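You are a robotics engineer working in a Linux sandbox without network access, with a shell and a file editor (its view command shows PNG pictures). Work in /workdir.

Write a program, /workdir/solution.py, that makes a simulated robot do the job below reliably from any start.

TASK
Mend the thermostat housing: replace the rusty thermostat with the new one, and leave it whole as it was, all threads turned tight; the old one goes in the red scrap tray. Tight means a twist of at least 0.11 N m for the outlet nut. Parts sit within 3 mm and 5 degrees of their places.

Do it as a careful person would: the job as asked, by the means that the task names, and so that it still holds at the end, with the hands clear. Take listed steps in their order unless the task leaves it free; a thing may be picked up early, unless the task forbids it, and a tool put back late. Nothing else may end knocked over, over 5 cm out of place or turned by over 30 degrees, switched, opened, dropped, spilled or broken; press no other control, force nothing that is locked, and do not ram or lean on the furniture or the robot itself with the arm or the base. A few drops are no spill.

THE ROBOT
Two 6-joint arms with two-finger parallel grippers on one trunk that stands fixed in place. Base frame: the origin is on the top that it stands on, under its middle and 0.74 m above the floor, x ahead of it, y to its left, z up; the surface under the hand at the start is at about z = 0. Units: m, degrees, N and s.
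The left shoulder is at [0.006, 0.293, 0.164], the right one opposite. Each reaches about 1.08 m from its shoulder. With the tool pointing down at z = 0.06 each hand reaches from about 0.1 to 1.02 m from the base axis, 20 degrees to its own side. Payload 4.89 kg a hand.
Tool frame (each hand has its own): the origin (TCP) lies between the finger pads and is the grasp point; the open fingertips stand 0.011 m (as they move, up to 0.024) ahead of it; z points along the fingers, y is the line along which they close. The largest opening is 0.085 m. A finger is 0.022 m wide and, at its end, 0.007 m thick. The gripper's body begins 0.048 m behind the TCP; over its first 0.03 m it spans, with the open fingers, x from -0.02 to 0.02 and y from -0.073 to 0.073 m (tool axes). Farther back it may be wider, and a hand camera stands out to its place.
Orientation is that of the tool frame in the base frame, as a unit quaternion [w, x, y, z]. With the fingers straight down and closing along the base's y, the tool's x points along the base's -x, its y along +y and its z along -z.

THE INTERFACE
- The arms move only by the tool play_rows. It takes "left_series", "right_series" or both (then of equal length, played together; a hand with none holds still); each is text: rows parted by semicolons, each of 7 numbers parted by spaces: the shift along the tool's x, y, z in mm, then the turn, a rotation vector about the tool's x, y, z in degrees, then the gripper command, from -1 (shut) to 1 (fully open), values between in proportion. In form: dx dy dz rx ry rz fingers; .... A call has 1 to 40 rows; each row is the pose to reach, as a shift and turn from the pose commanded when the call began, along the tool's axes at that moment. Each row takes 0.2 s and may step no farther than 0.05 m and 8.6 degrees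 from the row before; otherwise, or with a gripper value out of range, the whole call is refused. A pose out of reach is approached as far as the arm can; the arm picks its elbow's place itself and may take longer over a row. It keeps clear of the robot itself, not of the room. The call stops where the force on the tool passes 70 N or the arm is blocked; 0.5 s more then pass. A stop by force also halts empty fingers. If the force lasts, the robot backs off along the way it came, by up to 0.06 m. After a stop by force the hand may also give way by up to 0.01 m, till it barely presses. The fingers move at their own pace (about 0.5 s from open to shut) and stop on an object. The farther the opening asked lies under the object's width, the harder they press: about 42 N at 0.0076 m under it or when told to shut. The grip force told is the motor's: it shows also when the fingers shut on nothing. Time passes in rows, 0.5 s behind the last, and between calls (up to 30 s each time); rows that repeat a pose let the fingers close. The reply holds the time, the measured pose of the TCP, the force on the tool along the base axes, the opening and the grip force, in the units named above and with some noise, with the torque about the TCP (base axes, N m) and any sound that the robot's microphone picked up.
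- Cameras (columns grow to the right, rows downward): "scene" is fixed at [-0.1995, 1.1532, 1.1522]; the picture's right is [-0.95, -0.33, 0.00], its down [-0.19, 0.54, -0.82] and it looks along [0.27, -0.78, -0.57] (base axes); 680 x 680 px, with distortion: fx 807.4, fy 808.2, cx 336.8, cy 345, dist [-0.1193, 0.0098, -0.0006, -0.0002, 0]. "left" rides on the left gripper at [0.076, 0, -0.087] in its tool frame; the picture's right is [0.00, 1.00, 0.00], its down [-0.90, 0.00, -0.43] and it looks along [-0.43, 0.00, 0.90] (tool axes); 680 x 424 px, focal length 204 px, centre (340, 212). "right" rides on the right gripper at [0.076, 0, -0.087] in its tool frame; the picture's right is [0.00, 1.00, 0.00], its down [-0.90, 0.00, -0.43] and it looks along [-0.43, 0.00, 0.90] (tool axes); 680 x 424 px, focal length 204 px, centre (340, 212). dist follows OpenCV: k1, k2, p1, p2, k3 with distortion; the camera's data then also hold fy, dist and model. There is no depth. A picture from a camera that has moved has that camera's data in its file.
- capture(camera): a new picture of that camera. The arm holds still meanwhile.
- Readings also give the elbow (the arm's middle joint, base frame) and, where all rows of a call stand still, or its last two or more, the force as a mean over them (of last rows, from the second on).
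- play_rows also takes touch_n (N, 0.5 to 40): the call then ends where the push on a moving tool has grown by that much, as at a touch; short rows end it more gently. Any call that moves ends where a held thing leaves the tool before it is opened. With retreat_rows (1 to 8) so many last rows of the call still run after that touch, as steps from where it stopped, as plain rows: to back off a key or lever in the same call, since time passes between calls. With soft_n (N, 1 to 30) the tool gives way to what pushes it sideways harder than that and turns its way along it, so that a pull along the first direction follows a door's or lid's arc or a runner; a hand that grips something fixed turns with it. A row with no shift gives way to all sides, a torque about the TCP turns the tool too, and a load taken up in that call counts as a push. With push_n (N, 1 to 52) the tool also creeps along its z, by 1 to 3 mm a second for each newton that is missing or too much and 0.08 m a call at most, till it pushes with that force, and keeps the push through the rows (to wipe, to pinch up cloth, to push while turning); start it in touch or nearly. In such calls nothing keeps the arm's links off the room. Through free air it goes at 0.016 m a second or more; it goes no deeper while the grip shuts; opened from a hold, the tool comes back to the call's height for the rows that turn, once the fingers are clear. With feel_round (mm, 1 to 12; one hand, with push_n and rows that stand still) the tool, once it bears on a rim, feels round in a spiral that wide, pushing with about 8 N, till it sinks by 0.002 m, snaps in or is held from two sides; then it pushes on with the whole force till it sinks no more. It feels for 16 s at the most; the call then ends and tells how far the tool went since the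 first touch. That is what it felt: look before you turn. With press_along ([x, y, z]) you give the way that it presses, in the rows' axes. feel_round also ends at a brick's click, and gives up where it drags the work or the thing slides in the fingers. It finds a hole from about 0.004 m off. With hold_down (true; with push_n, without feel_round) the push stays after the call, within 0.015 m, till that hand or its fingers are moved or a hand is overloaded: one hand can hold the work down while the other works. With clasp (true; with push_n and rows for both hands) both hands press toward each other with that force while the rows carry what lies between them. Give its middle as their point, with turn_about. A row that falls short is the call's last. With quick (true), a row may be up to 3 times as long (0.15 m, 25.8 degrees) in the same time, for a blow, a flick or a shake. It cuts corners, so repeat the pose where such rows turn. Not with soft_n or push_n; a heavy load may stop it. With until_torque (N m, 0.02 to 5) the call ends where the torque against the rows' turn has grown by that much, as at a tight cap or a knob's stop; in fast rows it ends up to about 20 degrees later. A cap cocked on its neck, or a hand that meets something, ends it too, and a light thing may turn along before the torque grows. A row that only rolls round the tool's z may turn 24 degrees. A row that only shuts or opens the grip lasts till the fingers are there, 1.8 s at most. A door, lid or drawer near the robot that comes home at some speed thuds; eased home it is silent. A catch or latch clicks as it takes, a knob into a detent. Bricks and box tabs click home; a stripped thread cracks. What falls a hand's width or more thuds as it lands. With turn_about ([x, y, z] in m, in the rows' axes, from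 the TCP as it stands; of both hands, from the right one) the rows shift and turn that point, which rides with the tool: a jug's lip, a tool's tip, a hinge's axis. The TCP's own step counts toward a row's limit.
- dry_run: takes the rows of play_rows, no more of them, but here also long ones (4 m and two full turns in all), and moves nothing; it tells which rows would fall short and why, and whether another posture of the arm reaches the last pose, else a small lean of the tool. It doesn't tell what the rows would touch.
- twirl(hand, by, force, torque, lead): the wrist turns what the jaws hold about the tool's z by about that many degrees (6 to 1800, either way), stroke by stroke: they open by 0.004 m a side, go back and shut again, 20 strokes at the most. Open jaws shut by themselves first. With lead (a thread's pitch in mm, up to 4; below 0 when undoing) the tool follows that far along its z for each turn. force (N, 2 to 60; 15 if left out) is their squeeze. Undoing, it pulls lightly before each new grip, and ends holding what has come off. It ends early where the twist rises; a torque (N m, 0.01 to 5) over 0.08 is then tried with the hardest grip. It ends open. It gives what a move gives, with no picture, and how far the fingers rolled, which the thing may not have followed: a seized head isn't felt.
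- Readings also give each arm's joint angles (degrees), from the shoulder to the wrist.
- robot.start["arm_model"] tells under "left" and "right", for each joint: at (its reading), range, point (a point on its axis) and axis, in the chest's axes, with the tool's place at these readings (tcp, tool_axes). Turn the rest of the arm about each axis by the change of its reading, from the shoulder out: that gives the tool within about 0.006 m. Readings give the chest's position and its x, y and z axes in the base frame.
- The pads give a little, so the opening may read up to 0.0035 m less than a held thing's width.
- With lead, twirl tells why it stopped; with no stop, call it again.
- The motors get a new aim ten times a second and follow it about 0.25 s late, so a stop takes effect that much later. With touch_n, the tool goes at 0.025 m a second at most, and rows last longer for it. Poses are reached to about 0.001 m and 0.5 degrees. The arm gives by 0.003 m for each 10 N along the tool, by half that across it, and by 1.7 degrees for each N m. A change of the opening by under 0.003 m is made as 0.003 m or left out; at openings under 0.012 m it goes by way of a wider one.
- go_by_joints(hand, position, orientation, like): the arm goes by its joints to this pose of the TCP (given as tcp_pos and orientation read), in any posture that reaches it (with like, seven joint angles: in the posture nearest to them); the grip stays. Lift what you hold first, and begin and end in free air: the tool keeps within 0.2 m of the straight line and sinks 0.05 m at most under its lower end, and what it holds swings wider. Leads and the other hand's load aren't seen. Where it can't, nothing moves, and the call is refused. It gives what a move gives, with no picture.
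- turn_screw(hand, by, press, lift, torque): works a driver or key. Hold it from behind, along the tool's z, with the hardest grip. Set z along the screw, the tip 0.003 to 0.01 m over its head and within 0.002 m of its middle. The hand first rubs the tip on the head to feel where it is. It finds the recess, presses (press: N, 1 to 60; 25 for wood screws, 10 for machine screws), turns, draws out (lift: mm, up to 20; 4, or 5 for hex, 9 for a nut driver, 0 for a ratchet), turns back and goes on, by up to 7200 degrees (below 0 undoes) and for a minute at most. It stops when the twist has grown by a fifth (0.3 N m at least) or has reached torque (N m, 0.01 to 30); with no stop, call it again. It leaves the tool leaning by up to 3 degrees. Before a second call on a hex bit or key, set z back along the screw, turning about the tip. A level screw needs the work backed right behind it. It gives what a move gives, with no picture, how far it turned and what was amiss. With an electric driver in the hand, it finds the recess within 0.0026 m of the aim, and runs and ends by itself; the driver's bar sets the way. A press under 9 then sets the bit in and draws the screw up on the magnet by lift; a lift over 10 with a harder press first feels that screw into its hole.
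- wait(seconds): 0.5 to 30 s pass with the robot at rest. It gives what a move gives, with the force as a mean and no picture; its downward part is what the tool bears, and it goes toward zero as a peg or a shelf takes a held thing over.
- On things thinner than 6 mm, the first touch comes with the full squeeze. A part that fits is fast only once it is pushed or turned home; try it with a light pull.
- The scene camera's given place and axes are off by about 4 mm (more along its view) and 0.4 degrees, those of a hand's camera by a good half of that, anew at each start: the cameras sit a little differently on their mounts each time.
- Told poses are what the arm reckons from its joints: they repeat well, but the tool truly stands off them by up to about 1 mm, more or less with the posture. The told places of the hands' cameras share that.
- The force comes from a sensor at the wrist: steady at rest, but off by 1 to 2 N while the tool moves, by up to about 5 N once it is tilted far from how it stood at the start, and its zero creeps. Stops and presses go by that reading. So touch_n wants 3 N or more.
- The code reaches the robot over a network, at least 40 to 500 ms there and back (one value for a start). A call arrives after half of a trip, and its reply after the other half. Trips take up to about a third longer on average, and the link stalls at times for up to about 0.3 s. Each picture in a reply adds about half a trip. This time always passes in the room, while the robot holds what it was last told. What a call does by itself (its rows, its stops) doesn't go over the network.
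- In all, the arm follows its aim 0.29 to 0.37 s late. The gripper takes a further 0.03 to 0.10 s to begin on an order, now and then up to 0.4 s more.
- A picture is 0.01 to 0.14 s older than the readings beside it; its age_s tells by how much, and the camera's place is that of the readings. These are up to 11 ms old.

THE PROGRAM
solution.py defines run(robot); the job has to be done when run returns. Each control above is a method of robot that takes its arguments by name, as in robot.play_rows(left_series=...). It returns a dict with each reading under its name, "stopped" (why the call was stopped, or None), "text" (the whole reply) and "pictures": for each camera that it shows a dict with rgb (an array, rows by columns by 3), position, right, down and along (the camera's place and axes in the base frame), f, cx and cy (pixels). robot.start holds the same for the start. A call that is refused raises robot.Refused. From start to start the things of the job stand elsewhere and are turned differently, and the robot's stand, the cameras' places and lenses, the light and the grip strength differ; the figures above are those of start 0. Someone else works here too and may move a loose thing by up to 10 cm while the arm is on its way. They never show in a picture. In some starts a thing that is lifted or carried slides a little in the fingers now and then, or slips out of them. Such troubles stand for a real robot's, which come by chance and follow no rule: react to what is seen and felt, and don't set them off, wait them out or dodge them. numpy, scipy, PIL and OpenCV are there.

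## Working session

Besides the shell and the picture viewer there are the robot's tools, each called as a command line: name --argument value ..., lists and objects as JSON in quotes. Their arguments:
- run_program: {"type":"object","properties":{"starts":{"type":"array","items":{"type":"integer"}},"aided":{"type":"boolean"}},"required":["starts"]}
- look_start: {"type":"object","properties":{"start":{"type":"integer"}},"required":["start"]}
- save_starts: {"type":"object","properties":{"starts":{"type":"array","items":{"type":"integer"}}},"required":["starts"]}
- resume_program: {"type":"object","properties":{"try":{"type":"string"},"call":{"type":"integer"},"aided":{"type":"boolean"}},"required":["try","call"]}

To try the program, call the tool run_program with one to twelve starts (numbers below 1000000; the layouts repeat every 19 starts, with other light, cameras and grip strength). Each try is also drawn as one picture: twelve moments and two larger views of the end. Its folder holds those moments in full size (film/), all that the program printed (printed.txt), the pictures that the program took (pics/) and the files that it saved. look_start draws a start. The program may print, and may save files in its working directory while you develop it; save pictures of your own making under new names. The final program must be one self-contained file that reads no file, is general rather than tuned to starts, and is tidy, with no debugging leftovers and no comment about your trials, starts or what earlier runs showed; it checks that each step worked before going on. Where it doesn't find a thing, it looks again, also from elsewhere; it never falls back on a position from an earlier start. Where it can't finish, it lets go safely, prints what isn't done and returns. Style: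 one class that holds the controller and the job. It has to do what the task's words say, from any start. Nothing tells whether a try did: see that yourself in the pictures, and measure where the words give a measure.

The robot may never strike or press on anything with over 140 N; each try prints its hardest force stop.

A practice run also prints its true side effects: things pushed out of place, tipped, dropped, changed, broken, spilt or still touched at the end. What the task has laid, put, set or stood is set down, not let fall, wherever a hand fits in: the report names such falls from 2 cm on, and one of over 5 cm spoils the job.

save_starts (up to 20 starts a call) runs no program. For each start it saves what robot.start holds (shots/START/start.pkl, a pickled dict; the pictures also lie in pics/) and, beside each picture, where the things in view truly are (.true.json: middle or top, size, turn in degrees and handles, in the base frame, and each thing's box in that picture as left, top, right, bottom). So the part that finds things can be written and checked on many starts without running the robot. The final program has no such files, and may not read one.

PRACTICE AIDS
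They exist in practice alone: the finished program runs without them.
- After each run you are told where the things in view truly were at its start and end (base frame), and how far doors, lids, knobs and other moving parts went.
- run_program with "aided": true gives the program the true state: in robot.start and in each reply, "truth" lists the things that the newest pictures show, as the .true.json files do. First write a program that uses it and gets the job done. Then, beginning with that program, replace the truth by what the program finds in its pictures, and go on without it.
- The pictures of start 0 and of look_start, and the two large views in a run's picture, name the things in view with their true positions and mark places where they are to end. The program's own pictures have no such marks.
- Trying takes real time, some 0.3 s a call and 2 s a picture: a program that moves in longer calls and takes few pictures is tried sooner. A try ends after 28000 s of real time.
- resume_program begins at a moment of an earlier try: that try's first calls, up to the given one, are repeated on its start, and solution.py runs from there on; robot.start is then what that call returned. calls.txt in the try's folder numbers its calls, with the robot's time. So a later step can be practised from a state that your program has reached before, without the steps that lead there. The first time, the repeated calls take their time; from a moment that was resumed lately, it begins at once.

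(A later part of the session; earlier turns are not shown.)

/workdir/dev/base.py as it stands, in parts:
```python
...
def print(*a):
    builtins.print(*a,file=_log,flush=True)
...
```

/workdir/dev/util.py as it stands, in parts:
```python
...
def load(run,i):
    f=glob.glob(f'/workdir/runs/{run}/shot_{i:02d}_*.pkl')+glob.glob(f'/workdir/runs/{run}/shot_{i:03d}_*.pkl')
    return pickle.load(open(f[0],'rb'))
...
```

```bash
cd /workdir && ls && cat dev/base.py && cat dev/e4.py && cat dev/util.py && cat dev/mont.py
```

```text
__pycache__
dev
pics
runs
shots
solution.py
start0
v
import numpy as np, cv2, pickle
from scipy.spatial.transform import Rotation as Rot

def down(yaw=0.0, pitch=0.0, roll=0.0):
    """yaw 0: camera on the -x side, looking to +x. pitch>0: tool z leans to where camera looks"""
    R0 = np.diag([-1.0, 1.0, -1.0])
    return Rot.from_euler('z', yaw, degrees=True).as_matrix() @ Rot.from_euler('y', -pitch, degrees=True).as_matrix() @ Rot.from_euler('x', roll, degrees=True).as_matrix() @ R0

np.set_printoptions(suppress=True, precision=4, linewidth=200)
import builtins
_log=open('log.txt','w')
def print(*a):
    builtins.print(*a,file=_log,flush=True)
class B:
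    def __init__(s, robot):
        s.r = robot; s.last = robot.start; s.cmd = {}; s.g = {}
        s.shots = []
        for h in ('left', 'right'):
            s.cmd[h] = s.pose(h)
            w = s.last[h+'_gripper_width']
            s.g[h] = w if s.last[h+'_gripper_force'] < 5 else 0
    def pose(s, h):
        q = s.last[h+'_orientation']
        return np.array(s.last[h+'_tcp_pos']), Rot.from_quat([q[1], q[2], q[3], q[0]]).as_matrix()
    def show(s, h, tag=''):
        l = s.last
        p, R = s.pose(h)
        e = Rot.from_matrix(R @ np.diag([-1., 1, -1])).as_euler('ZYX', degrees=True)
        print(tag, 't', l['time'], 'p', p, 'e', e.round(1), 'F', l[h+'_ft_force'], 'M', l[h+'_moment'], 'w', l[h+'_gripper_width'], l[h+'_gripper_force'], 'J7', l[h+'_joint angles'][-1], 'STOP' if l['stopped'] else '')
        extra = [x for x in l['text'].split('\n') if not x.startswith(('time', 'left_', 'right_', 'chest', 'left joints', 'right joints'))]
        extra=[x for x in extra if 'as much as was asked' not in x]
        if extra: print('    ', extra)
    def play(s, h, poses, **kw):
        p0, R0 = s.cmd[h]
        rows = []
        for p, R, w in poses:
            d = R0.T @ (p - p0) * 1000
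            rv = Rot.from_matrix(R0.T @ R).as_rotvec(degrees=True)
            rows.append(' '.join('%.3f' % v for v in [*d, *rv, np.clip(w / 0.0425 - 1, -1, 1)]))
        s.last = s.r.play_rows(**{h+'_series': '; '.join(rows)}, **kw)
        s.g[h] = poses[-1][2]
        if s.last['stopped'] and 'leaves' in s.last['stopped']+'x' or 'sound' in s.last['text']: s.show(h,'EVENT')
        if s.last['stopped'] or any(k in kw for k in ('push_n', 'soft_n')):
            pm,Rm=s.pose(h); d=poses[-1][0]-p0
            if 'touch_n' in kw and np.linalg.norm(d)>1e-5 and 'as much as' in s.last['stopped']:
                d=d/np.linalg.norm(d); s.cmd[h]=(p0+d*((pm-p0)@d),R0)
            elif 'push_n' in kw and 'feel_round' not in kw:
                s.cmd[h]=(np.array([*poses[-1][0][:2],pm[2]-0.0003*s.last[h+'_ft_force'][2]]),poses[-1][1])
            elif 'until_torque' in kw:
                a=Rot.from_matrix(R0.T@Rm).as_rotvec()[2]; s.cmd[h]=(poses[-1][0],R0@Rot.from_rotvec([0,0,a]).as_matrix())
            else: s.cmd[h] = (pm,Rm)
            if 'as much as was asked' not in (s.last['stopped'] or 'as much as was asked'): s.show(h,'ODD')
        else:
            s.cmd[h] = (poses[-1][0], poses[-1][1])
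        return s.last
    def move(s, h, p=None, R=None, w=None, step=0.04, rstep=8, **kw):
        p0, R0 = s.cmd[h]
        p = p0 if p is None else np.array(p, float); R = R0 if R is None else R
        w = s.g[h] if w is None else w
        rv = Rot.from_matrix(R0.T @ R).as_rotvec()
        n = int(max(1, np.ceil(np.linalg.norm(p-p0)/step), np.ceil(np.degrees(np.linalg.norm(rv))/rstep)))
        poses = [(p0+(p-p0)*k/n, R0 @ Rot.from_rotvec(rv*k/n).as_matrix(), w) for k in range(1, n+1)]
        for i in range(0, n, 40):
            s.play(h, poses[i:i+40], **kw)
            if s.last['stopped']: break
        return s.last
    def grip(s, h, w, n=1):
        return s.play(h, [(*s.cmd[h], w)]*n)
    def snap(s, cam, tag=''):
        r = s.r.capture(camera=cam)
        pic = dict(r['pictures'][cam]); pic['tag'] = tag; pic['cam'] = cam; pic['truth'] = r.get('truth')
        if cam != 'scene': pic['pose'] = s.pose(cam); pic['w'] = s.last[cam+'_gripper_width']
        s.shots.append(pic)
        pickle.dump(pic, open('shot_%03d_%s.pkl' % (len(s.shots)-1, tag), 'wb'))
        return r
    def truth(s, name, rep=None):
        return [t for t in (rep or s.r.start)['truth'] if t['name'] == name]

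class Lost(Exception): pass
def run(robot):
    b = B(robot); h='left'
    try: job(b,robot,h)
    except Lost as e:
        builtins.print('lost',e)
        b.last=robot.wait(seconds=2); b.show(h); b.snap(h,'lost')
        p=b.cmd[h][0].copy(); p[2]=0.25
        b.move(h,p,w=0.085); r=b.snap(h,'lost')
        for t in r['truth']: print('  after',t['name'],t.get('centre'),t.get('yaw'),t.get('tilt'))
def job(b,robot,h):
    V=lambda *a: np.array(a,float)
    Z=lambda z: V(0,0,z)
    def exact(p,R=None,w=None):
        R=b.cmd[h][1] if R is None else R
        b.move(h,p,R,w)
        for k in range(2):
            e=np.linalg.norm((b.pose(h)[0]-p)[:2])
            if e<0.0012: break
            b.cmd[h]=b.pose(h); b.move(h,p,R)
            print('      exact',round(e*1000,2),round(1000*np.linalg.norm((b.pose(h)[0]-p)[:2]),2))
    def travel(p,psi,z,w=None):
        q=b.cmd[h][0].copy()
        if q[2]<z-0.001: q[2]=z; b.move(h,q)
        b.move(h,[p[0],p[1],z],down(psi),w=w)
        exact(V(*p),down(psi))
    def find(name,near,tag):
        r=b.snap(h,tag); c=[{'centre':t.get('top'),'tilt':0,**t} for t in b.truth(name,r)]
        if not c: print('   not seen',name); return None
        t=min(c,key=lambda t:np.linalg.norm(np.array(t['centre'])-near)); p,R=b.pose(h)
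        print('   ',tag,name,t['centre'],t['yaw'],t['tilt'],'rel',(R.T@(np.array(t['centre'])-p)*1000).round(1),'w',b.last[h+'_gripper_width'],b.last[h+'_gripper_force'],'t',b.last['time'])
        return t
    def held(name,w0):
        t=find(name,b.pose(h)[0],'held')
        if b.last[h+'_gripper_width']<w0: raise Lost(name)
        return t
    def lower(z,n=4):
        p=b.cmd[h][0].copy(); p[2]=z; b.move(h,p,touch_n=n,step=0.002); b.show(h,'lower')
    b.move('right',[0.30,-0.29,0.62],down(0),step=0.048)
    b.move(h,[0.48,0.05,0.36],down(0,-25.5),step=0.048); r=b.snap(h,'survey')
    H=np.array(b.truth('water outlet')[0]['centre'])-[0.016,0,0.109]
    tray=b.truth('red scrap tray',r)[0]; tray['centre']=tray.get('centre',tray.get('top')); new=b.truth('new thermostat',r)[0]; leaf=b.truth('leaflet')[0]
    boxes=[(H[:2]+[0.08,0],(0.07,0.07),90),(H[:2],(0.1,0.07),90),(H[:2]+[-0.05,0.25],(0.07,0.036),90),(tray['centre'][:2],(0.07,0.05),tray['yaw']),(new['centre'][:2],(0.04,0.04),0),(leaf['centre'][:2],(0.25,0.11),leaf['yaw']),((0,0),(0.12,0.08),0),((0.06,0.42),(0.16,0.2),0),((0.06,-0.42),(0.12,0.26),0)]
    def spot(rad):
        G=np.stack(np.meshgrid(np.arange(0.13,0.5,0.01),np.arange(-0.3,0.4,0.01)),-1).reshape(-1,2)
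        d=np.full(len(G),9.)
        for c,hs,a in boxes:
            a=np.radians(a); q=(G-c)@np.array([[np.cos(a),-np.sin(a)],[np.sin(a),np.cos(a)]])
            d=np.minimum(d,np.linalg.norm(np.maximum(abs(q)-hs,0),axis=1))
        rr=np.linalg.norm(G-[0.06,0.42],axis=1)
        G=G[(d>rad)&(rr>0.3)&(rr<0.8)]; g=G[np.argmin(np.linalg.norm(G-H[:2],axis=1))]
        boxes.append((g,(rad*0.8,rad*0.8) if rad>0.05 else (0.01,0.01),0)); print('spot',g); return V(*g,0)
    gs=spot(0.08); os_=spot(0.08); ns=[spot(0.04) for i in range(3)]
    b.move(h,H+[0.035,0,0.19],down(0,-25.5)); b.snap(h,'top')
    for yaw in (60,-60,-150):
        b.move(h,H+Z(0.17),down(yaw)); b.snap(h,'cal')
    b.move(h,H+Z(0.19))
    studs=[(H+[-0.024,0.053,0],-65.6,-60),(H+[0.056,0,0],0,0),(H+[-0.024,-0.053,0],65.6,60)]
    OP,SH=0.019,0.008
    for i,(S,c,f) in enumerate(studs):
        P=lambda a: S+Z(0.108+min(a,2160)/360*0.00125)
        travel(S+Z(0.125),f,0.185,w=0.022); b.snap(h,'overnut')
        b.move(h,P(0),touch_n=5); b.grip(h,SH); b.show(h,'nutgrip')
        b.move(h,R=down(c+30)); b.show(h,'first'); tot=c+30-f
        while tot<2170:
            rows=[]
            for k in range(4):
                if tot>2170: break
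                if 0: rows+=[(P(tot),down(c+30),OP)]+[(P(tot),down(c+a),OP) for a in (7,-16,-30)]+[(P(tot),down(c-30),SH)]+[(P(tot),down(c+a),SH) for a in (-7,16,30)]+[(P(tot+60),down(c+30),SH)]
                if 0: rows+=[(P(tot),down(c+a),OP) for a in (28,5,-18,-30)]+[(P(tot),down(c+a),SH) for a in (-28,-5,18,29)]+[(P(tot+60),down(c+30),SH)]
                if 1: rows+=[(P(tot),down(c+a),OP) for a in (29,6,-17,-29,-30)]+[(P(tot),down(c+a),SH) for a in (-29,-6,17,29)]+[(P(tot+60),down(c+30),SH)]
                tot+=60
            b.play(h,rows); b.show(h,'tot %d'%tot)
            if 0: find('outlet nut',P(tot),'nut')
        for k in range(30):
            b.play(h,[(P(tot)+Z(0.003),down(c+30),0)]*3); b.show(h,'pull')
            if b.last[h+'_tcp_pos'][2]>P(tot)[2]+0.002 and b.last[h+'_ft_force'][2]>-2.5: break
            b.play(h,[(P(tot),down(c+30),SH),(P(tot),down(c+30),OP)]+[(P(tot),down(c+a),OP) for a in (7,-16,-30)]+[(P(tot),down(c-30),SH)]+[(P(tot),down(c+a),SH) for a in (-7,16,30)])
        b.move(h,P(tot)+Z(0.015),touch_n=6); b.show(h,'off'); held('outlet nut',0.008)
        travel(ns[i]+Z(0.042),0,0.195); held('outlet nut',0.008)
        lower(0.02); b.grip(h,0.03); b.move(h,ns[i]+Z(0.06)); find('outlet nut',ns[i],'nutset')
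    # outlet
    travel(H+Z(0.18),0,0.19,w=0.06); b.snap(h,'nonuts'); b.move(h,H+Z(0.136),touch_n=5); b.grip(h,0); b.show(h,'outlet'); held('water outlet',0.02)
    b.move(h,H+Z(0.17),touch_n=15); b.show(h,'lift'); held('water outlet',0.02)
    travel(os_+Z(0.08),0,0.18); held('water outlet',0.02); lower(0.055); b.grip(h,0.07); b.move(h,os_+Z(0.13)); find('water outlet',os_,'outset')
    # gasket
    L=V(-0.057,0,0)
    travel(H+Z(0.13),0,0.19,w=0.085)
    t=find('outlet gasket',H,'gasket'); loose=t is not None and t['centre'][2]>0.05; builtins.print('loose',loose)
    if loose: travel(H+L+Z(0.13),-90,0.13); find('outlet gasket',H,'gasket'); b.grip(h,0.016); b.move(h,H+L+Z(0.098),touch_n=5); b.grip(h,0); b.show(h,'gasket'); held('outlet gasket',0.001)
    if loose: b.move(h,H+L+Z(0.135),touch_n=10); b.show(h,'lift'); held('outlet gasket',0.001)
    if loose: travel(gs+L+Z(0.045),-90,0.15); held('outlet gasket',0.001); lower(0.022); b.grip(h,0.016); b.move(h,gs+L+Z(0.08)); b.grip(h,0.085); find('outlet gasket',gs,'gasset')
    # old
    travel(H+Z(0.135),-90,0.15,w=0.085); find('rusty thermostat',H,'old'); b.grip(h,0.026); b.move(h,H+Z(0.0995),touch_n=5); b.grip(h,0); b.show(h,'old'); held('rusty thermostat',0.008)
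    b.move(h,H+Z(0.14),touch_n=20); b.show(h,'lift'); held('rusty thermostat',0.008)
    T=V(*tray['centre'][:2],0)
    for k in range(2):
        travel(T+Z(0.18),-90,0.18); t=find('red scrap tray',T,'tray'); T=V(*t['centre'][:2],0)
    b.move(h,T+Z(0.085)); held('rusty thermostat',0.008); lower(0.055); b.grip(h,0.03); b.move(h,T+Z(0.13)); find('rusty thermostat',T,'oldset')
    travel(H+Z(0.135),-90,0.18,w=0.085); b.snap(h,'empty')
    travel(H+Z(0.12),0,0.13); b.snap(h,'empty')
    # new
    t=new; psi=(t['yaw']+140)%180-140
    for k in range(2):
        T=V(*t['centre'][:2],0); psi+=(t['yaw']-psi+90)%180-90
        travel(T+Z(0.11),psi,0.18 if k==0 else 0.11,w=0.05); t=find('new thermostat',T,'new')
    b.grip(h,0.026); b.move(h,T+Z(0.0625),touch_n=5); b.grip(h,0); b.show(h,'new'); held('new thermostat',0.008)
    travel(H+Z(0.145),-90,0.18); held('new thermostat',0.008); lower(0.09); held('new thermostat',0.008); b.grip(h,0.03); b.move(h,H+Z(0.135)); b.grip(h,0.085); find('new thermostat',H,'newset')
    # gasket back
    def frame(name,at,off,L,psi0,z,w):
        psi=psi0; O=at; a=0
        for k in range(2):
            Rz=Rot.from_euler('z',a,degrees=True).as_matrix()
            travel(O+Rz@L+Z(z),psi0+a,0.16 if k==0 else z,w=w); t=find(name,O,'back'); a=t['yaw']+90
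            Rz=Rot.from_euler('z',a,degrees=True).as_matrix()
            N=V(*t['centre'][:2],0)-Rz@V(off,0,0)
            if np.linalg.norm(N-O)<0.0015: break
            O=N
        return O+Rz@L
    if loose: G=frame('outlet gasket',gs,0.0053,L,-90,0.08,0.06); b.grip(h,0.016); b.move(h,G+Z(0.05)); b.move(h,G+Z(0.03),touch_n=5); b.grip(h,0); held('outlet gasket',0.001)
    if loose: travel(H+L+Z(0.135),-90,0.15); held('outlet gasket',0.001); lower(0.09); held('outlet gasket',0.001); b.grip(h,0.016); b.move(h,H+L+Z(0.135)); b.grip(h,0.085); find('outlet gasket',H,'gasseat')
    G=frame('water outlet',os_,0.016,Z(0),0,0.12,0.06); b.move(h,G+Z(0.065),touch_n=5); b.grip(h,0); held('water outlet',0.02)
    travel(H+Z(0.168),0,0.18); held('water outlet',0.02); find('outlet gasket',H,'held'); lower(0.13,6); held('water outlet',0.02)
    if b.pose(h)[0][2]>0.146:
        b.play(h,[(*b.cmd[h],0)]*2,push_n=10,feel_round=4); b.show(h,'feel')
    b.grip(h,0.06); b.move(h,H+Z(0.185)); find('water outlet',H,'outseat')
    for i,(S,c,f) in enumerate(studs):
        P=lambda a: S+Z(0.1085+max(0,min(a,2160))/360*0.00125)
        N=ns[i]
        for k in range(2):
            travel(N+Z(0.06),0,0.195 if k==0 else 0.12,w=0.03); t=find('outlet nut',N,'nutback')
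            if np.linalg.norm(t['centre'][:2]-N[:2])<0.0015: break
            N=V(*t['centre'][:2],0)
        b.move(h,N+Z(0.028),touch_n=5); b.grip(h,0); held('outlet nut',0.008)
        travel(S+Z(0.13),c+30,0.195); held('outlet nut',0.008); lower(0.11)
        b.play(h,[(*b.cmd[h],0)]*2,push_n=6,**({'feel_round':3} if b.pose(h)[0][2]>0.117 else {})); b.show(h,'feel'); held('outlet nut',0.008)
        Q=b.pose(h)[0]
        b.play(h,[(Q,down(c-a),0) for a in (-22,-14,-6,2,10,18,26,30,30)],push_n=5); b.show(h,'start'); held('outlet nut',0.008); tot=2100
        b.grip(h,OP); b.cmd[h]=b.pose(h); exact(P(tot),down(c-30))
        while tot>200:
            rows=[]
            for k in range(4):
                rows+=[(P(tot),down(c-a),OP) for a in (29,6,-17,-29,-30)]+[(P(tot),down(c-a),SH) for a in (-29,-6,17,29)]+[(P(tot-60),down(c-30),SH)]
                tot-=60
            b.play(h,rows); b.show(h,'tot %d'%tot)
            if tot>1800: held('outlet nut',0.008)
        held('outlet nut',0.008)
        for k in range(12):
            b.play(h,[(*b.cmd[h],OP)]); b.move(h,P(tot),down(c+30)); b.grip(h,0); b.show(h,'regrip'); m0=b.last[h+'_moment'][2]
            b.move(h,R=down(c-30),rstep=3,until_torque=0.15); b.show(h,'tight'); tot-=60
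            if b.last['stopped']: break
        for k in range(14):
            p,R=b.cmd[h]; R=R@Rot.from_euler('z',1.5,degrees=True).as_matrix()
            b.play(h,[(p,R,0)]*3); b.show(h,'step')
            if m0-b.last[h+'_moment'][2]>(0.2,0.25,0.5)[i]: break
        held('outlet nut',0.008)
        b.grip(h,0.022); b.move(h,S+Z(0.13)); find('outlet nut',S,'nutdone')
    travel(H+Z(0.2),0,0.2,w=0.085); b.snap(h,'end')
import glob,pickle,cv2,numpy as np
np.set_printoptions(suppress=True, precision=4, linewidth=200)
def load(run,i):
    f=glob.glob(f'/workdir/runs/{run}/shot_{i:02d}_*.pkl')+glob.glob(f'/workdir/runs/{run}/shot_{i:03d}_*.pkl')
    return pickle.load(open(f[0],'rb'))
def loadall(run,tag='*'):
    return [pickle.load(open(f,'rb')) for f in sorted(glob.glob(f'/workdir/runs/{run}/shot_*_{tag}.pkl'),key=lambda f:int(f.split('shot_')[1].split('_')[0]))]
def proj(p,P):
    d=P-p['position']; z=d@p['along']
    return np.stack([p['cx']+p['f']*(d@p['right'])/z,p['cy']+p['f']*(d@p['down'])/z],-1)
def plane(p,o,a,b,half,res=0.0002,grid=0.01):
    n=int(half/res); g=np.arange(-n,n+1)*res
    P=np.array(o)+g[None,:,None]*np.array(a,float)+g[:,None,None]*np.array(b,float)
    uv=proj(p,P).astype(np.float32)-0.5
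    im=cv2.remap(np.ascontiguousarray(p['rgb'][:,:,::-1]),uv[...,0],uv[...,1],cv2.INTER_CUBIC)
    if grid:
        ov=im.copy()
        for k in range(-int(half/grid),int(half/grid)+1):
            c=(0,0,255) if k==0 else (0,255,0); q=int(round(n+k*grid/res))
            cv2.line(ov,(q,0),(q,2*n),c,1); cv2.line(ov,(0,q),(2*n,q),c,1)
        im=cv2.addWeighted(im,0.7,ov,0.3,0)
    return im
def tile(ims,cols,name='/workdir/v/m.png'):
    ims=list(ims); h=max(i.shape[0] for i in ims); w=max(i.shape[1] for i in ims)
    ims=[cv2.copyMakeBorder(i,0,h-i.shape[0],0,w-i.shape[1],0) for i in ims]
    while len(ims)%cols: ims.append(ims[0]*0)
    cv2.imwrite(name,np.vstack([np.hstack(ims[i:i+cols]) for i in range(0,len(ims),cols)]))
import sys,glob,pickle,cv2,numpy as np
# mont.py run ids cols scale [rot]
run=sys.argv[1]; ids=eval(sys.argv[2]); cols=int(sys.argv[3]); sc=float(sys.argv[4]); opt=sys.argv[5:] 
ims=[]
for i in ids:
    f=glob.glob(f'runs/{run}*/shot_{i:02d}_*.pkl')+glob.glob(f'runs/{run}*/shot_{i:03d}_*.pkl')
    p=pickle.load(open(f[0],'rb')); im=np.ascontiguousarray(p['rgb'][:,:,::-1])
    for o in opt:
        if o.startswith('crop'):
            a,b,c,d=eval(o[4:]); im=im[b:d,a:c]
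    if 'rot' in opt: im=im[::-1,::-1]
    im=cv2.resize(im,None,fx=sc,fy=sc,interpolation=cv2.INTER_CUBIC)
    cv2.putText(im,f"{i} {p['tag']}",(5,20),0,0.6,(0,255,255),2)
    ims.append(im)
while len(ims)%cols: ims.append(ims[0]*0)
cv2.imwrite('v/m.png',np.vstack([np.hstack(ims[i:i+cols]) for i in range(0,len(ims),cols)]))
```

```bash
cd /workdir && ls runs && ls runs/011_start0 | head -100 && cat shots/0/pics/*right*.true.json | head -150; df -h /workdir
```

```text
002_start0
003_start0
004_start0
005_start0
006_start0
007_start0
008_start1
008_start11
008_start12
008_start13
008_start4
008_start6
009_start0
009_start1
009_start10
009_start14
009_start15
009_start2
009_start3
009_start4
009_start5
009_start7
009_start8
009_start9
010_start1
011_start0
011_start10
011_start14
011_start15
011_start16
011_start17
011_start3
011_start4
011_start5
011_start7
011_start8
011_start9
calls.txt
film
film.png
log.txt
pics
printed.txt
shot_000_survey.pkl
shot_001_top.pkl
shot_002_cal.pkl
shot_003_cal.pkl
shot_004_cal.pkl
shot_005_overnut.pkl
shot_006_held.pkl
shot_007_held.pkl
shot_008_nutset.pkl
shot_009_overnut.pkl
shot_010_held.pkl
shot_011_held.pkl
shot_012_nutset.pkl
shot_013_overnut.pkl
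shot_014_held.pkl
shot_015_held.pkl
shot_016_nutset.pkl
shot_017_nonuts.pkl
shot_018_held.pkl
shot_019_held.pkl
shot_020_held.pkl
shot_021_outset.pkl
shot_022_gasket.pkl
shot_023_old.pkl
shot_024_held.pkl
shot_025_held.pkl
shot_026_tray.pkl
shot_027_tray.pkl
shot_028_held.pkl
shot_029_oldset.pkl
shot_030_empty.pkl
shot_031_empty.pkl
shot_032_new.pkl
shot_033_new.pkl
shot_034_held.pkl
shot_035_held.pkl
shot_036_held.pkl
shot_037_newset.pkl
shot_038_back.pkl
shot_039_held.pkl
shot_040_held.pkl
shot_041_held.pkl
shot_042_held.pkl
shot_043_outseat.pkl
shot_044_nutback.pkl
shot_045_held.pkl
shot_046_held.pkl
shot_047_held.pkl
shot_048_held.pkl
shot_049_held.pkl
shot_050_held.pkl
shot_051_held.pkl
shot_052_nutdone.pkl
shot_053_nutback.pkl
shot_054_held.pkl
shot_055_held.pkl
shot_056_held.pkl
shot_057_held.pkl
shot_058_held.pkl
shot_059_held.pkl
shot_060_held.pkl
shot_061_nutdone.pkl
shot_062_nutback.pkl
shot_063_held.pkl
shot_064_held.pkl
shot_065_held.pkl
shot_066_held.pkl
shot_067_held.pkl
shot_068_held.pkl
shot_069_held.pkl
shot_070_nutdone.pkl
shot_071_end.pkl
solution.py
{"time_s": 0.0, "things": [{"name": "new thermostat", "centre": [0.447, -0.027, 0.026], "size": [0.051, 0.051, 0.051], "yaw": -93.0, "tilt": 0, "foot_top_z": [0.0, 0.051], "box": [437, 111, 464, 139]}, {"name": "outlet gasket", "centre": [0.335, -0.03, 0.077], "size": [0.132, 0.127, 0.017], "yaw": -90.0, "tilt": 0, "foot_top_z": [0.068, 0.085], "box": [439, 0, 497, 97]}, {"name": "water outlet", "centre": [0.346, -0.03, 0.109], "size": [0.132, 0.106, 0.076], "yaw": -90.0, "tilt": 0, "foot_top_z": [0.071, 0.147], "box": [440, 9, 530, 96]}, {"name": "outlet nut", "centre": [0.386, -0.03, 0.086], "size": [0.017, 0.017, 0.012], "yaw": -90.0, "tilt": 0, "foot_top_z": [0.08, 0.092], "box": [467, 81, 481, 93]},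 {"name": "outlet nut", "centre": [0.306, 0.023, 0.086], "size": [0.017, 0.017, 0.012], "yaw": -90.0, "tilt": 0, "foot_top_z": [0.08, 0.092], "box": [529, 14, 535, 26]}, {"name": "outlet nut", "centre": [0.306, -0.083, 0.086], "size": [0.017, 0.017, 0.012], "yaw": -90.0, "tilt": 0, "foot_top_z": [0.08, 0.092], "box": [445, 14, 460, 32]}, {"name": "leaflet", "centre": [0.613, -0.059, 0.133], "size": [0.42, 0.193, 0.265], "yaw": -90.0, "tilt": 0, "foot_top_z": [0.0, 0.265], "box": [325, 158, 621, 302]}, {"name": "thermostat stand", "centre": [0.28, 0.22, 0.017], "size": [0.14, 0.072, 0.034], "yaw": -90.0, "tilt": 0, "foot_top_z": [0.0, 0.034], "box": [555, 0, 678, 49]}]}Filesystem      Size  Used Avail Use% Mounted on
/dev/vda        252G  2.8G   79G   4% /
```

```bash
cd /workdir && python dev/mont.py 011_start0 "[0,1,2,5,7,8,17,20,21,22,23,26]" 3 0.9 rot
```

```text
(no output)
```

View /workdir/v/m.png

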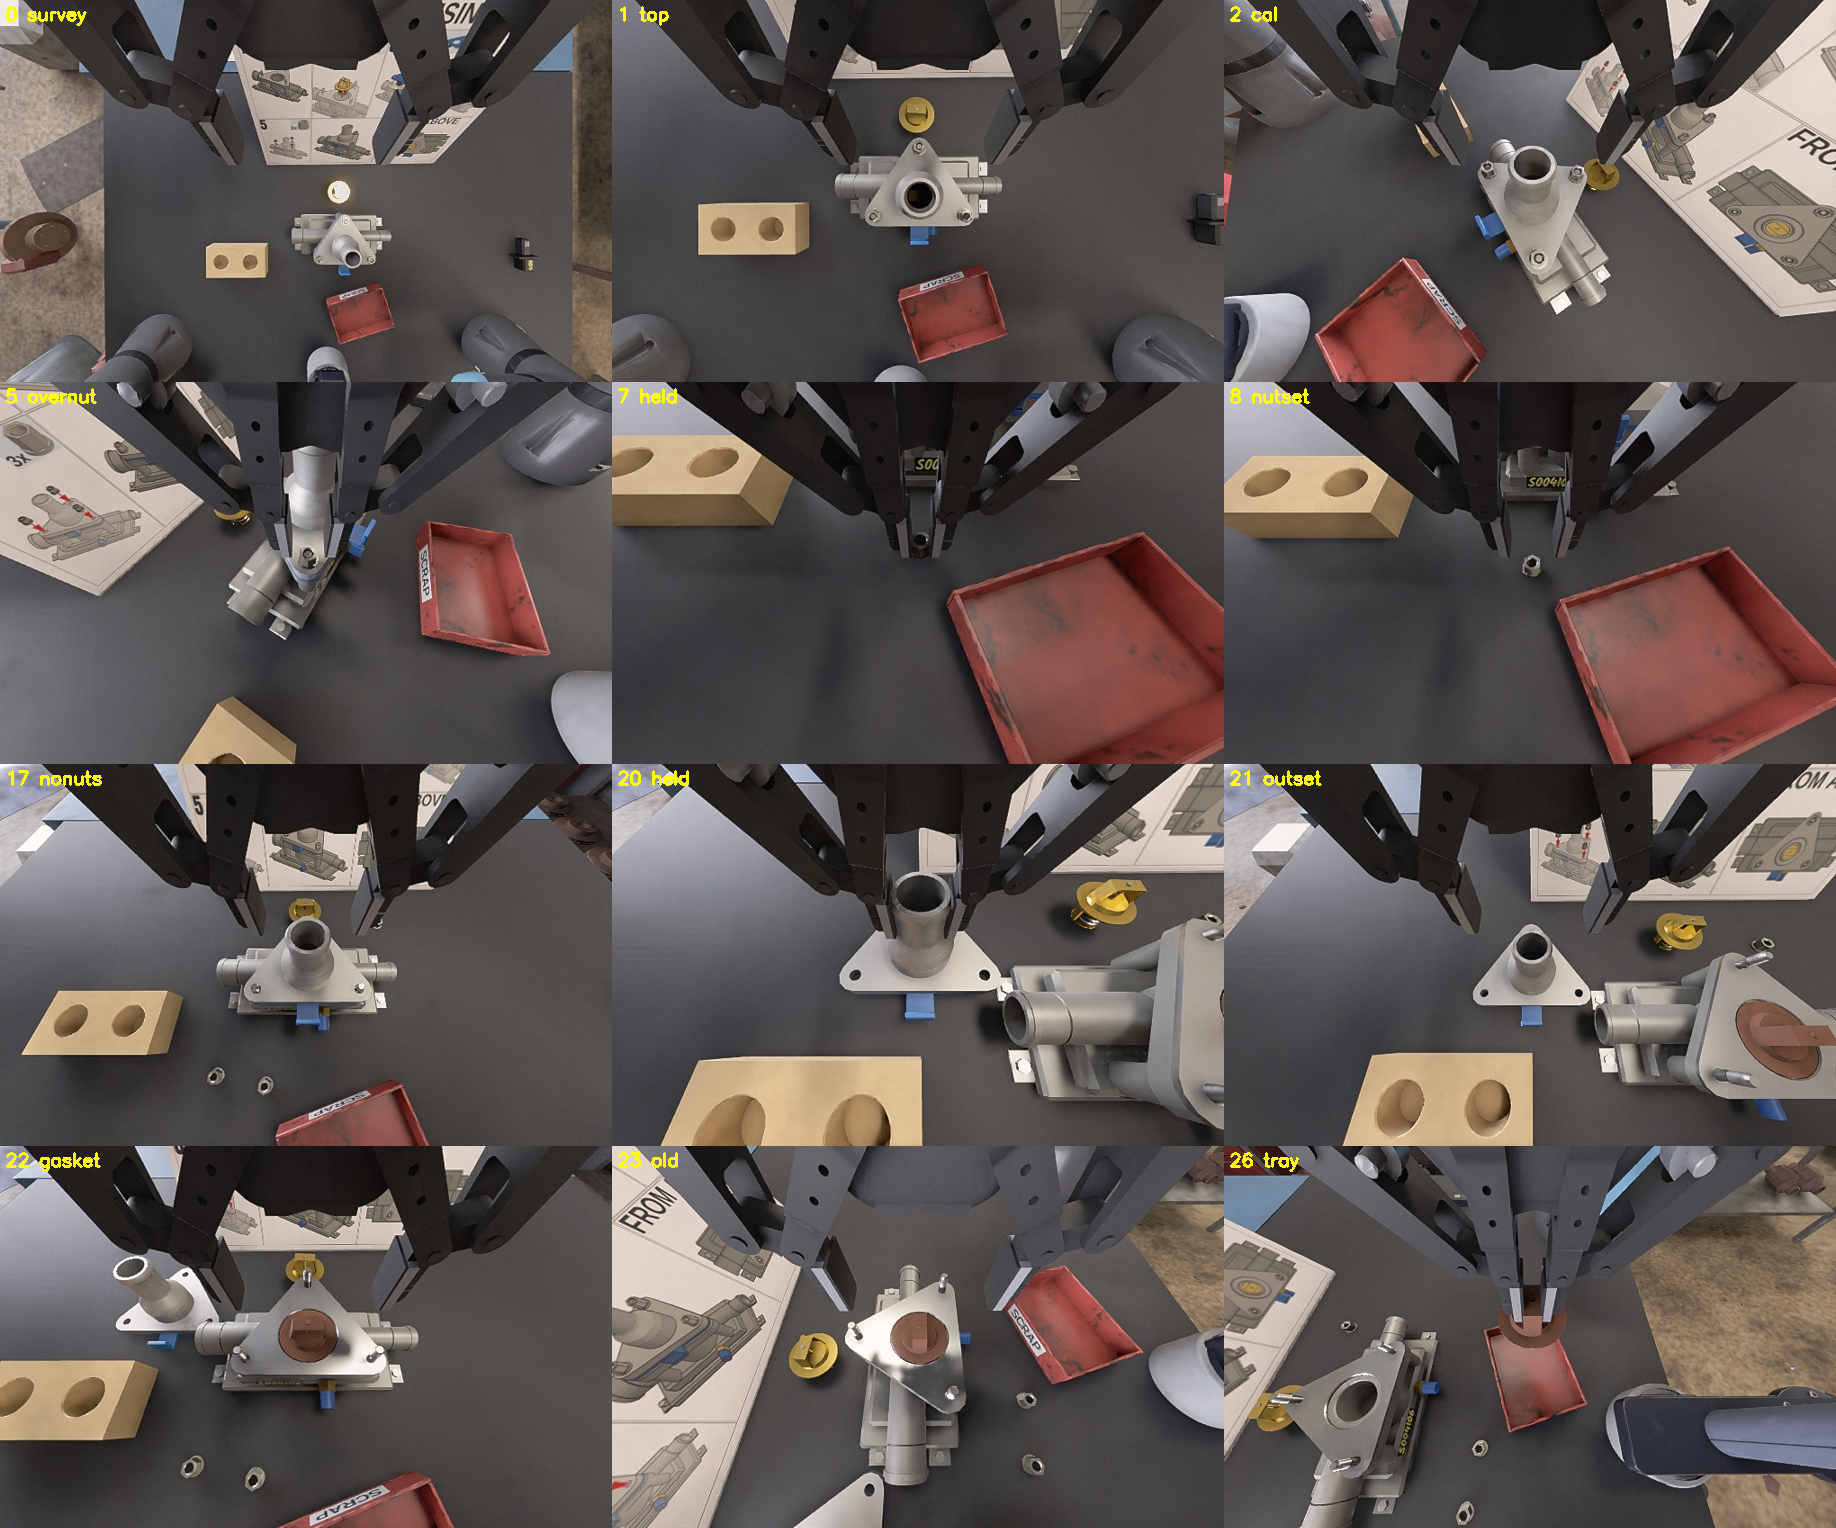

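View /workdir/start0/pics/000_scene.png

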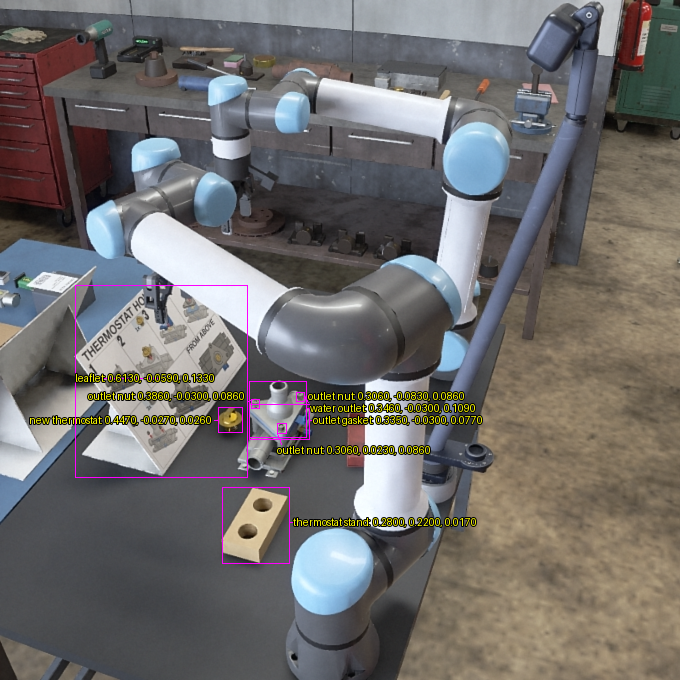

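```bash
cd /workdir && for s in 3 8 14; do echo == $s; grep -n "spot" runs/011_start$s/log.txt | tr '\n' ' '; echo; grep -n -m1 -A1 "ODD" runs/011_start$s/log.txt | cut -c1-220; done; echo == 15; grep -v "^tot" runs/011_start15/log.txt | cut -c1-200 | tail -22; python - <<'E'
import json,glob
for s in (3,8,14,15):
    T={}
    for f in glob.glob(f'/workdir/shots/{s}/pics/*.true.json'):
        for t in json.load(open(f))['things']: T[t['name']]=t
    print(s,T['water outlet']['centre'])
E
```

```text
== 3
1:spot [0.35 0.23] 2:spot [0.49 0.32] 3:spot [ 0.16 -0.1 ] 4:spot [0.28 0.11] 5:spot [0.33 0.11] 
115:ODD t 585.5 p [0.256  0.0229 0.1084] e [-39.3  -0.3  -0. ] F [-1.1, 1.0, 1.4] M [-0.09, -0.15, -0.09] w 0.0127 26.9 J7 6.8 STOP
116-     ['stopped in row 3 (left hand): the torque grew by the amount asked; the commanded pose is now the measured one']
== 8
1:spot [0.4  0.33] 2:spot [ 0.44 -0.28] 3:spot [0.21 0.06] 4:spot [0.21 0.01] 5:spot [0.33 0.21] 
56:ODD t 327.7 p [0.3299 0.21   0.0329] e [ 0.1 -0.3 -0.7] F [0.1, 0.4, 1.4] M [-0.05, -0.03, 0.02] w 0.0133 27.6 J7 14.5 STOP
57-     ['stops so far: 1, the hardest at 86 N', 'stopped in row 9 (left hand): the force on the tool passed its limit at 86 N (the readings are from after the stop); the commanded pose is now the measured one']
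== 14
1:spot [ 0.35 -0.12] 2:spot [ 0.49 -0.21] 3:spot [0.21 0.09] 4:spot [0.21 0.14] 5:spot [0.33 0.21] 
55:ODD t 334.6 p [0.3299 0.21   0.0327] e [-0.1 -0.5 -0.5] F [0.0, 0.5, 1.0] M [-0.08, -0.01, -0.01] w 0.0127 31.8 J7 14.4 STOP
56-     ['stops so far: 1, the hardest at 116 N', 'stopped in row 9 (left hand): the force on the tool passed its limit at 116 N (the readings are from after the stop); the commanded pose is now the measured one']
== 15
    nutset outlet nut [0.16, 0.07, 0.006] -90.0 0 rel [ 0.1  0.  54.1] w 0.03 0.0 t 213.9
nutgrip t 221.6 p [ 0.2563 -0.0331  0.1084] e [60.  -0.1 -0.3] F [0.8, -0.3, -0.2] M [0.02, 0.11, 0.02] w 0.0129 21.9 J7 111.0 
first t 223.2 p [ 0.2566 -0.0332  0.1085] e [95.5  0.1 -0.1] F [0.6, 0.1, 0.3] M [-0.01, 0.0, 0.03] w 0.0132 21.6 J7 146.3 
pull t 302.8 p [ 0.2563 -0.0333  0.1157] e [95.3  0.3 -0.4] F [3.7, -4.4, -8.0] M [-0.1, -0.12, 0.05] w 0.0149 23.7 J7 146.3 
pull t 307.1 p [ 0.2561 -0.0332  0.1185] e [95.3  0.  -0.2] F [-0.3, 0.1, -0.6] M [-0.01, -0.04, -0.01] w 0.0149 24.9 J7 146.3 
off t 308.3 p [ 0.2559 -0.0331  0.1302] e [95.3  0.  -0.2] F [0.4, -0.1, -0.9] M [0.02, 0.05, -0.01] w 0.0149 25.2 J7 146.3 
    held outlet nut [0.255, -0.033, 0.108] -36.0 0 rel [-0.2  0.9 22.2] w 0.0149 25.2 t 308.3
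ODD t 312.7 p [0.1742 0.123  0.1951] e [ 4.4  0.  -0.1] F [0.1, 0.0, 0.1] M [0.01, -0.01, 0.0] w 0.0 32.8 J7 48.5 STOP
     ['heard: thud', 'stopped in row 12 (left hand): the held thing left the tool; the commanded pose is now the measured one']
    held outlet nut [0.183, 0.093, 0.006] 116.0 180 rel [-13.4 -37.1  35.8] w 0.0 33.3 t 314.2
 t 317.0 p [0.1697 0.1301 0.042 ] e [-0.1  0.   0.1] F [0.1, -0.2, -0.1] M [0.04, 0.02, 0.01] w 0.0 32.7 J7 43.7 
  after new thermostat [0.347, 0.136, 0.026] 154.0 0
  after outlet gasket [0.285, 0.02, 0.077] -90.0 0
  after water outlet [0.296, 0.02, 0.109] -90.0 0
  after outlet nut [0.16, 0.07, 0.006] -90.0 0
  after outlet nut [0.16, 0.02, 0.006] -31.0 0
  after outlet nut [0.183, 0.093, 0.006] 116.0 180
  after rusty thermostat [0.28, 0.02, 0.063] -90.0 0
  after red scrap tray None -109.0 None
  after thermostat stand [0.23, 0.27, 0.017] -90.0 0
  after red scrap tray [0.127, -0.114, 0.014] -109.0 0
  after leaflet [0.523, -0.001, 0.133] -94.0 0
3 [0.296, -0.03, 0.109]
8 [0.346, 0.07, 0.109]
14 [0.346, 0.07, 0.109]
15 [0.296, 0.02, 0.109]
```

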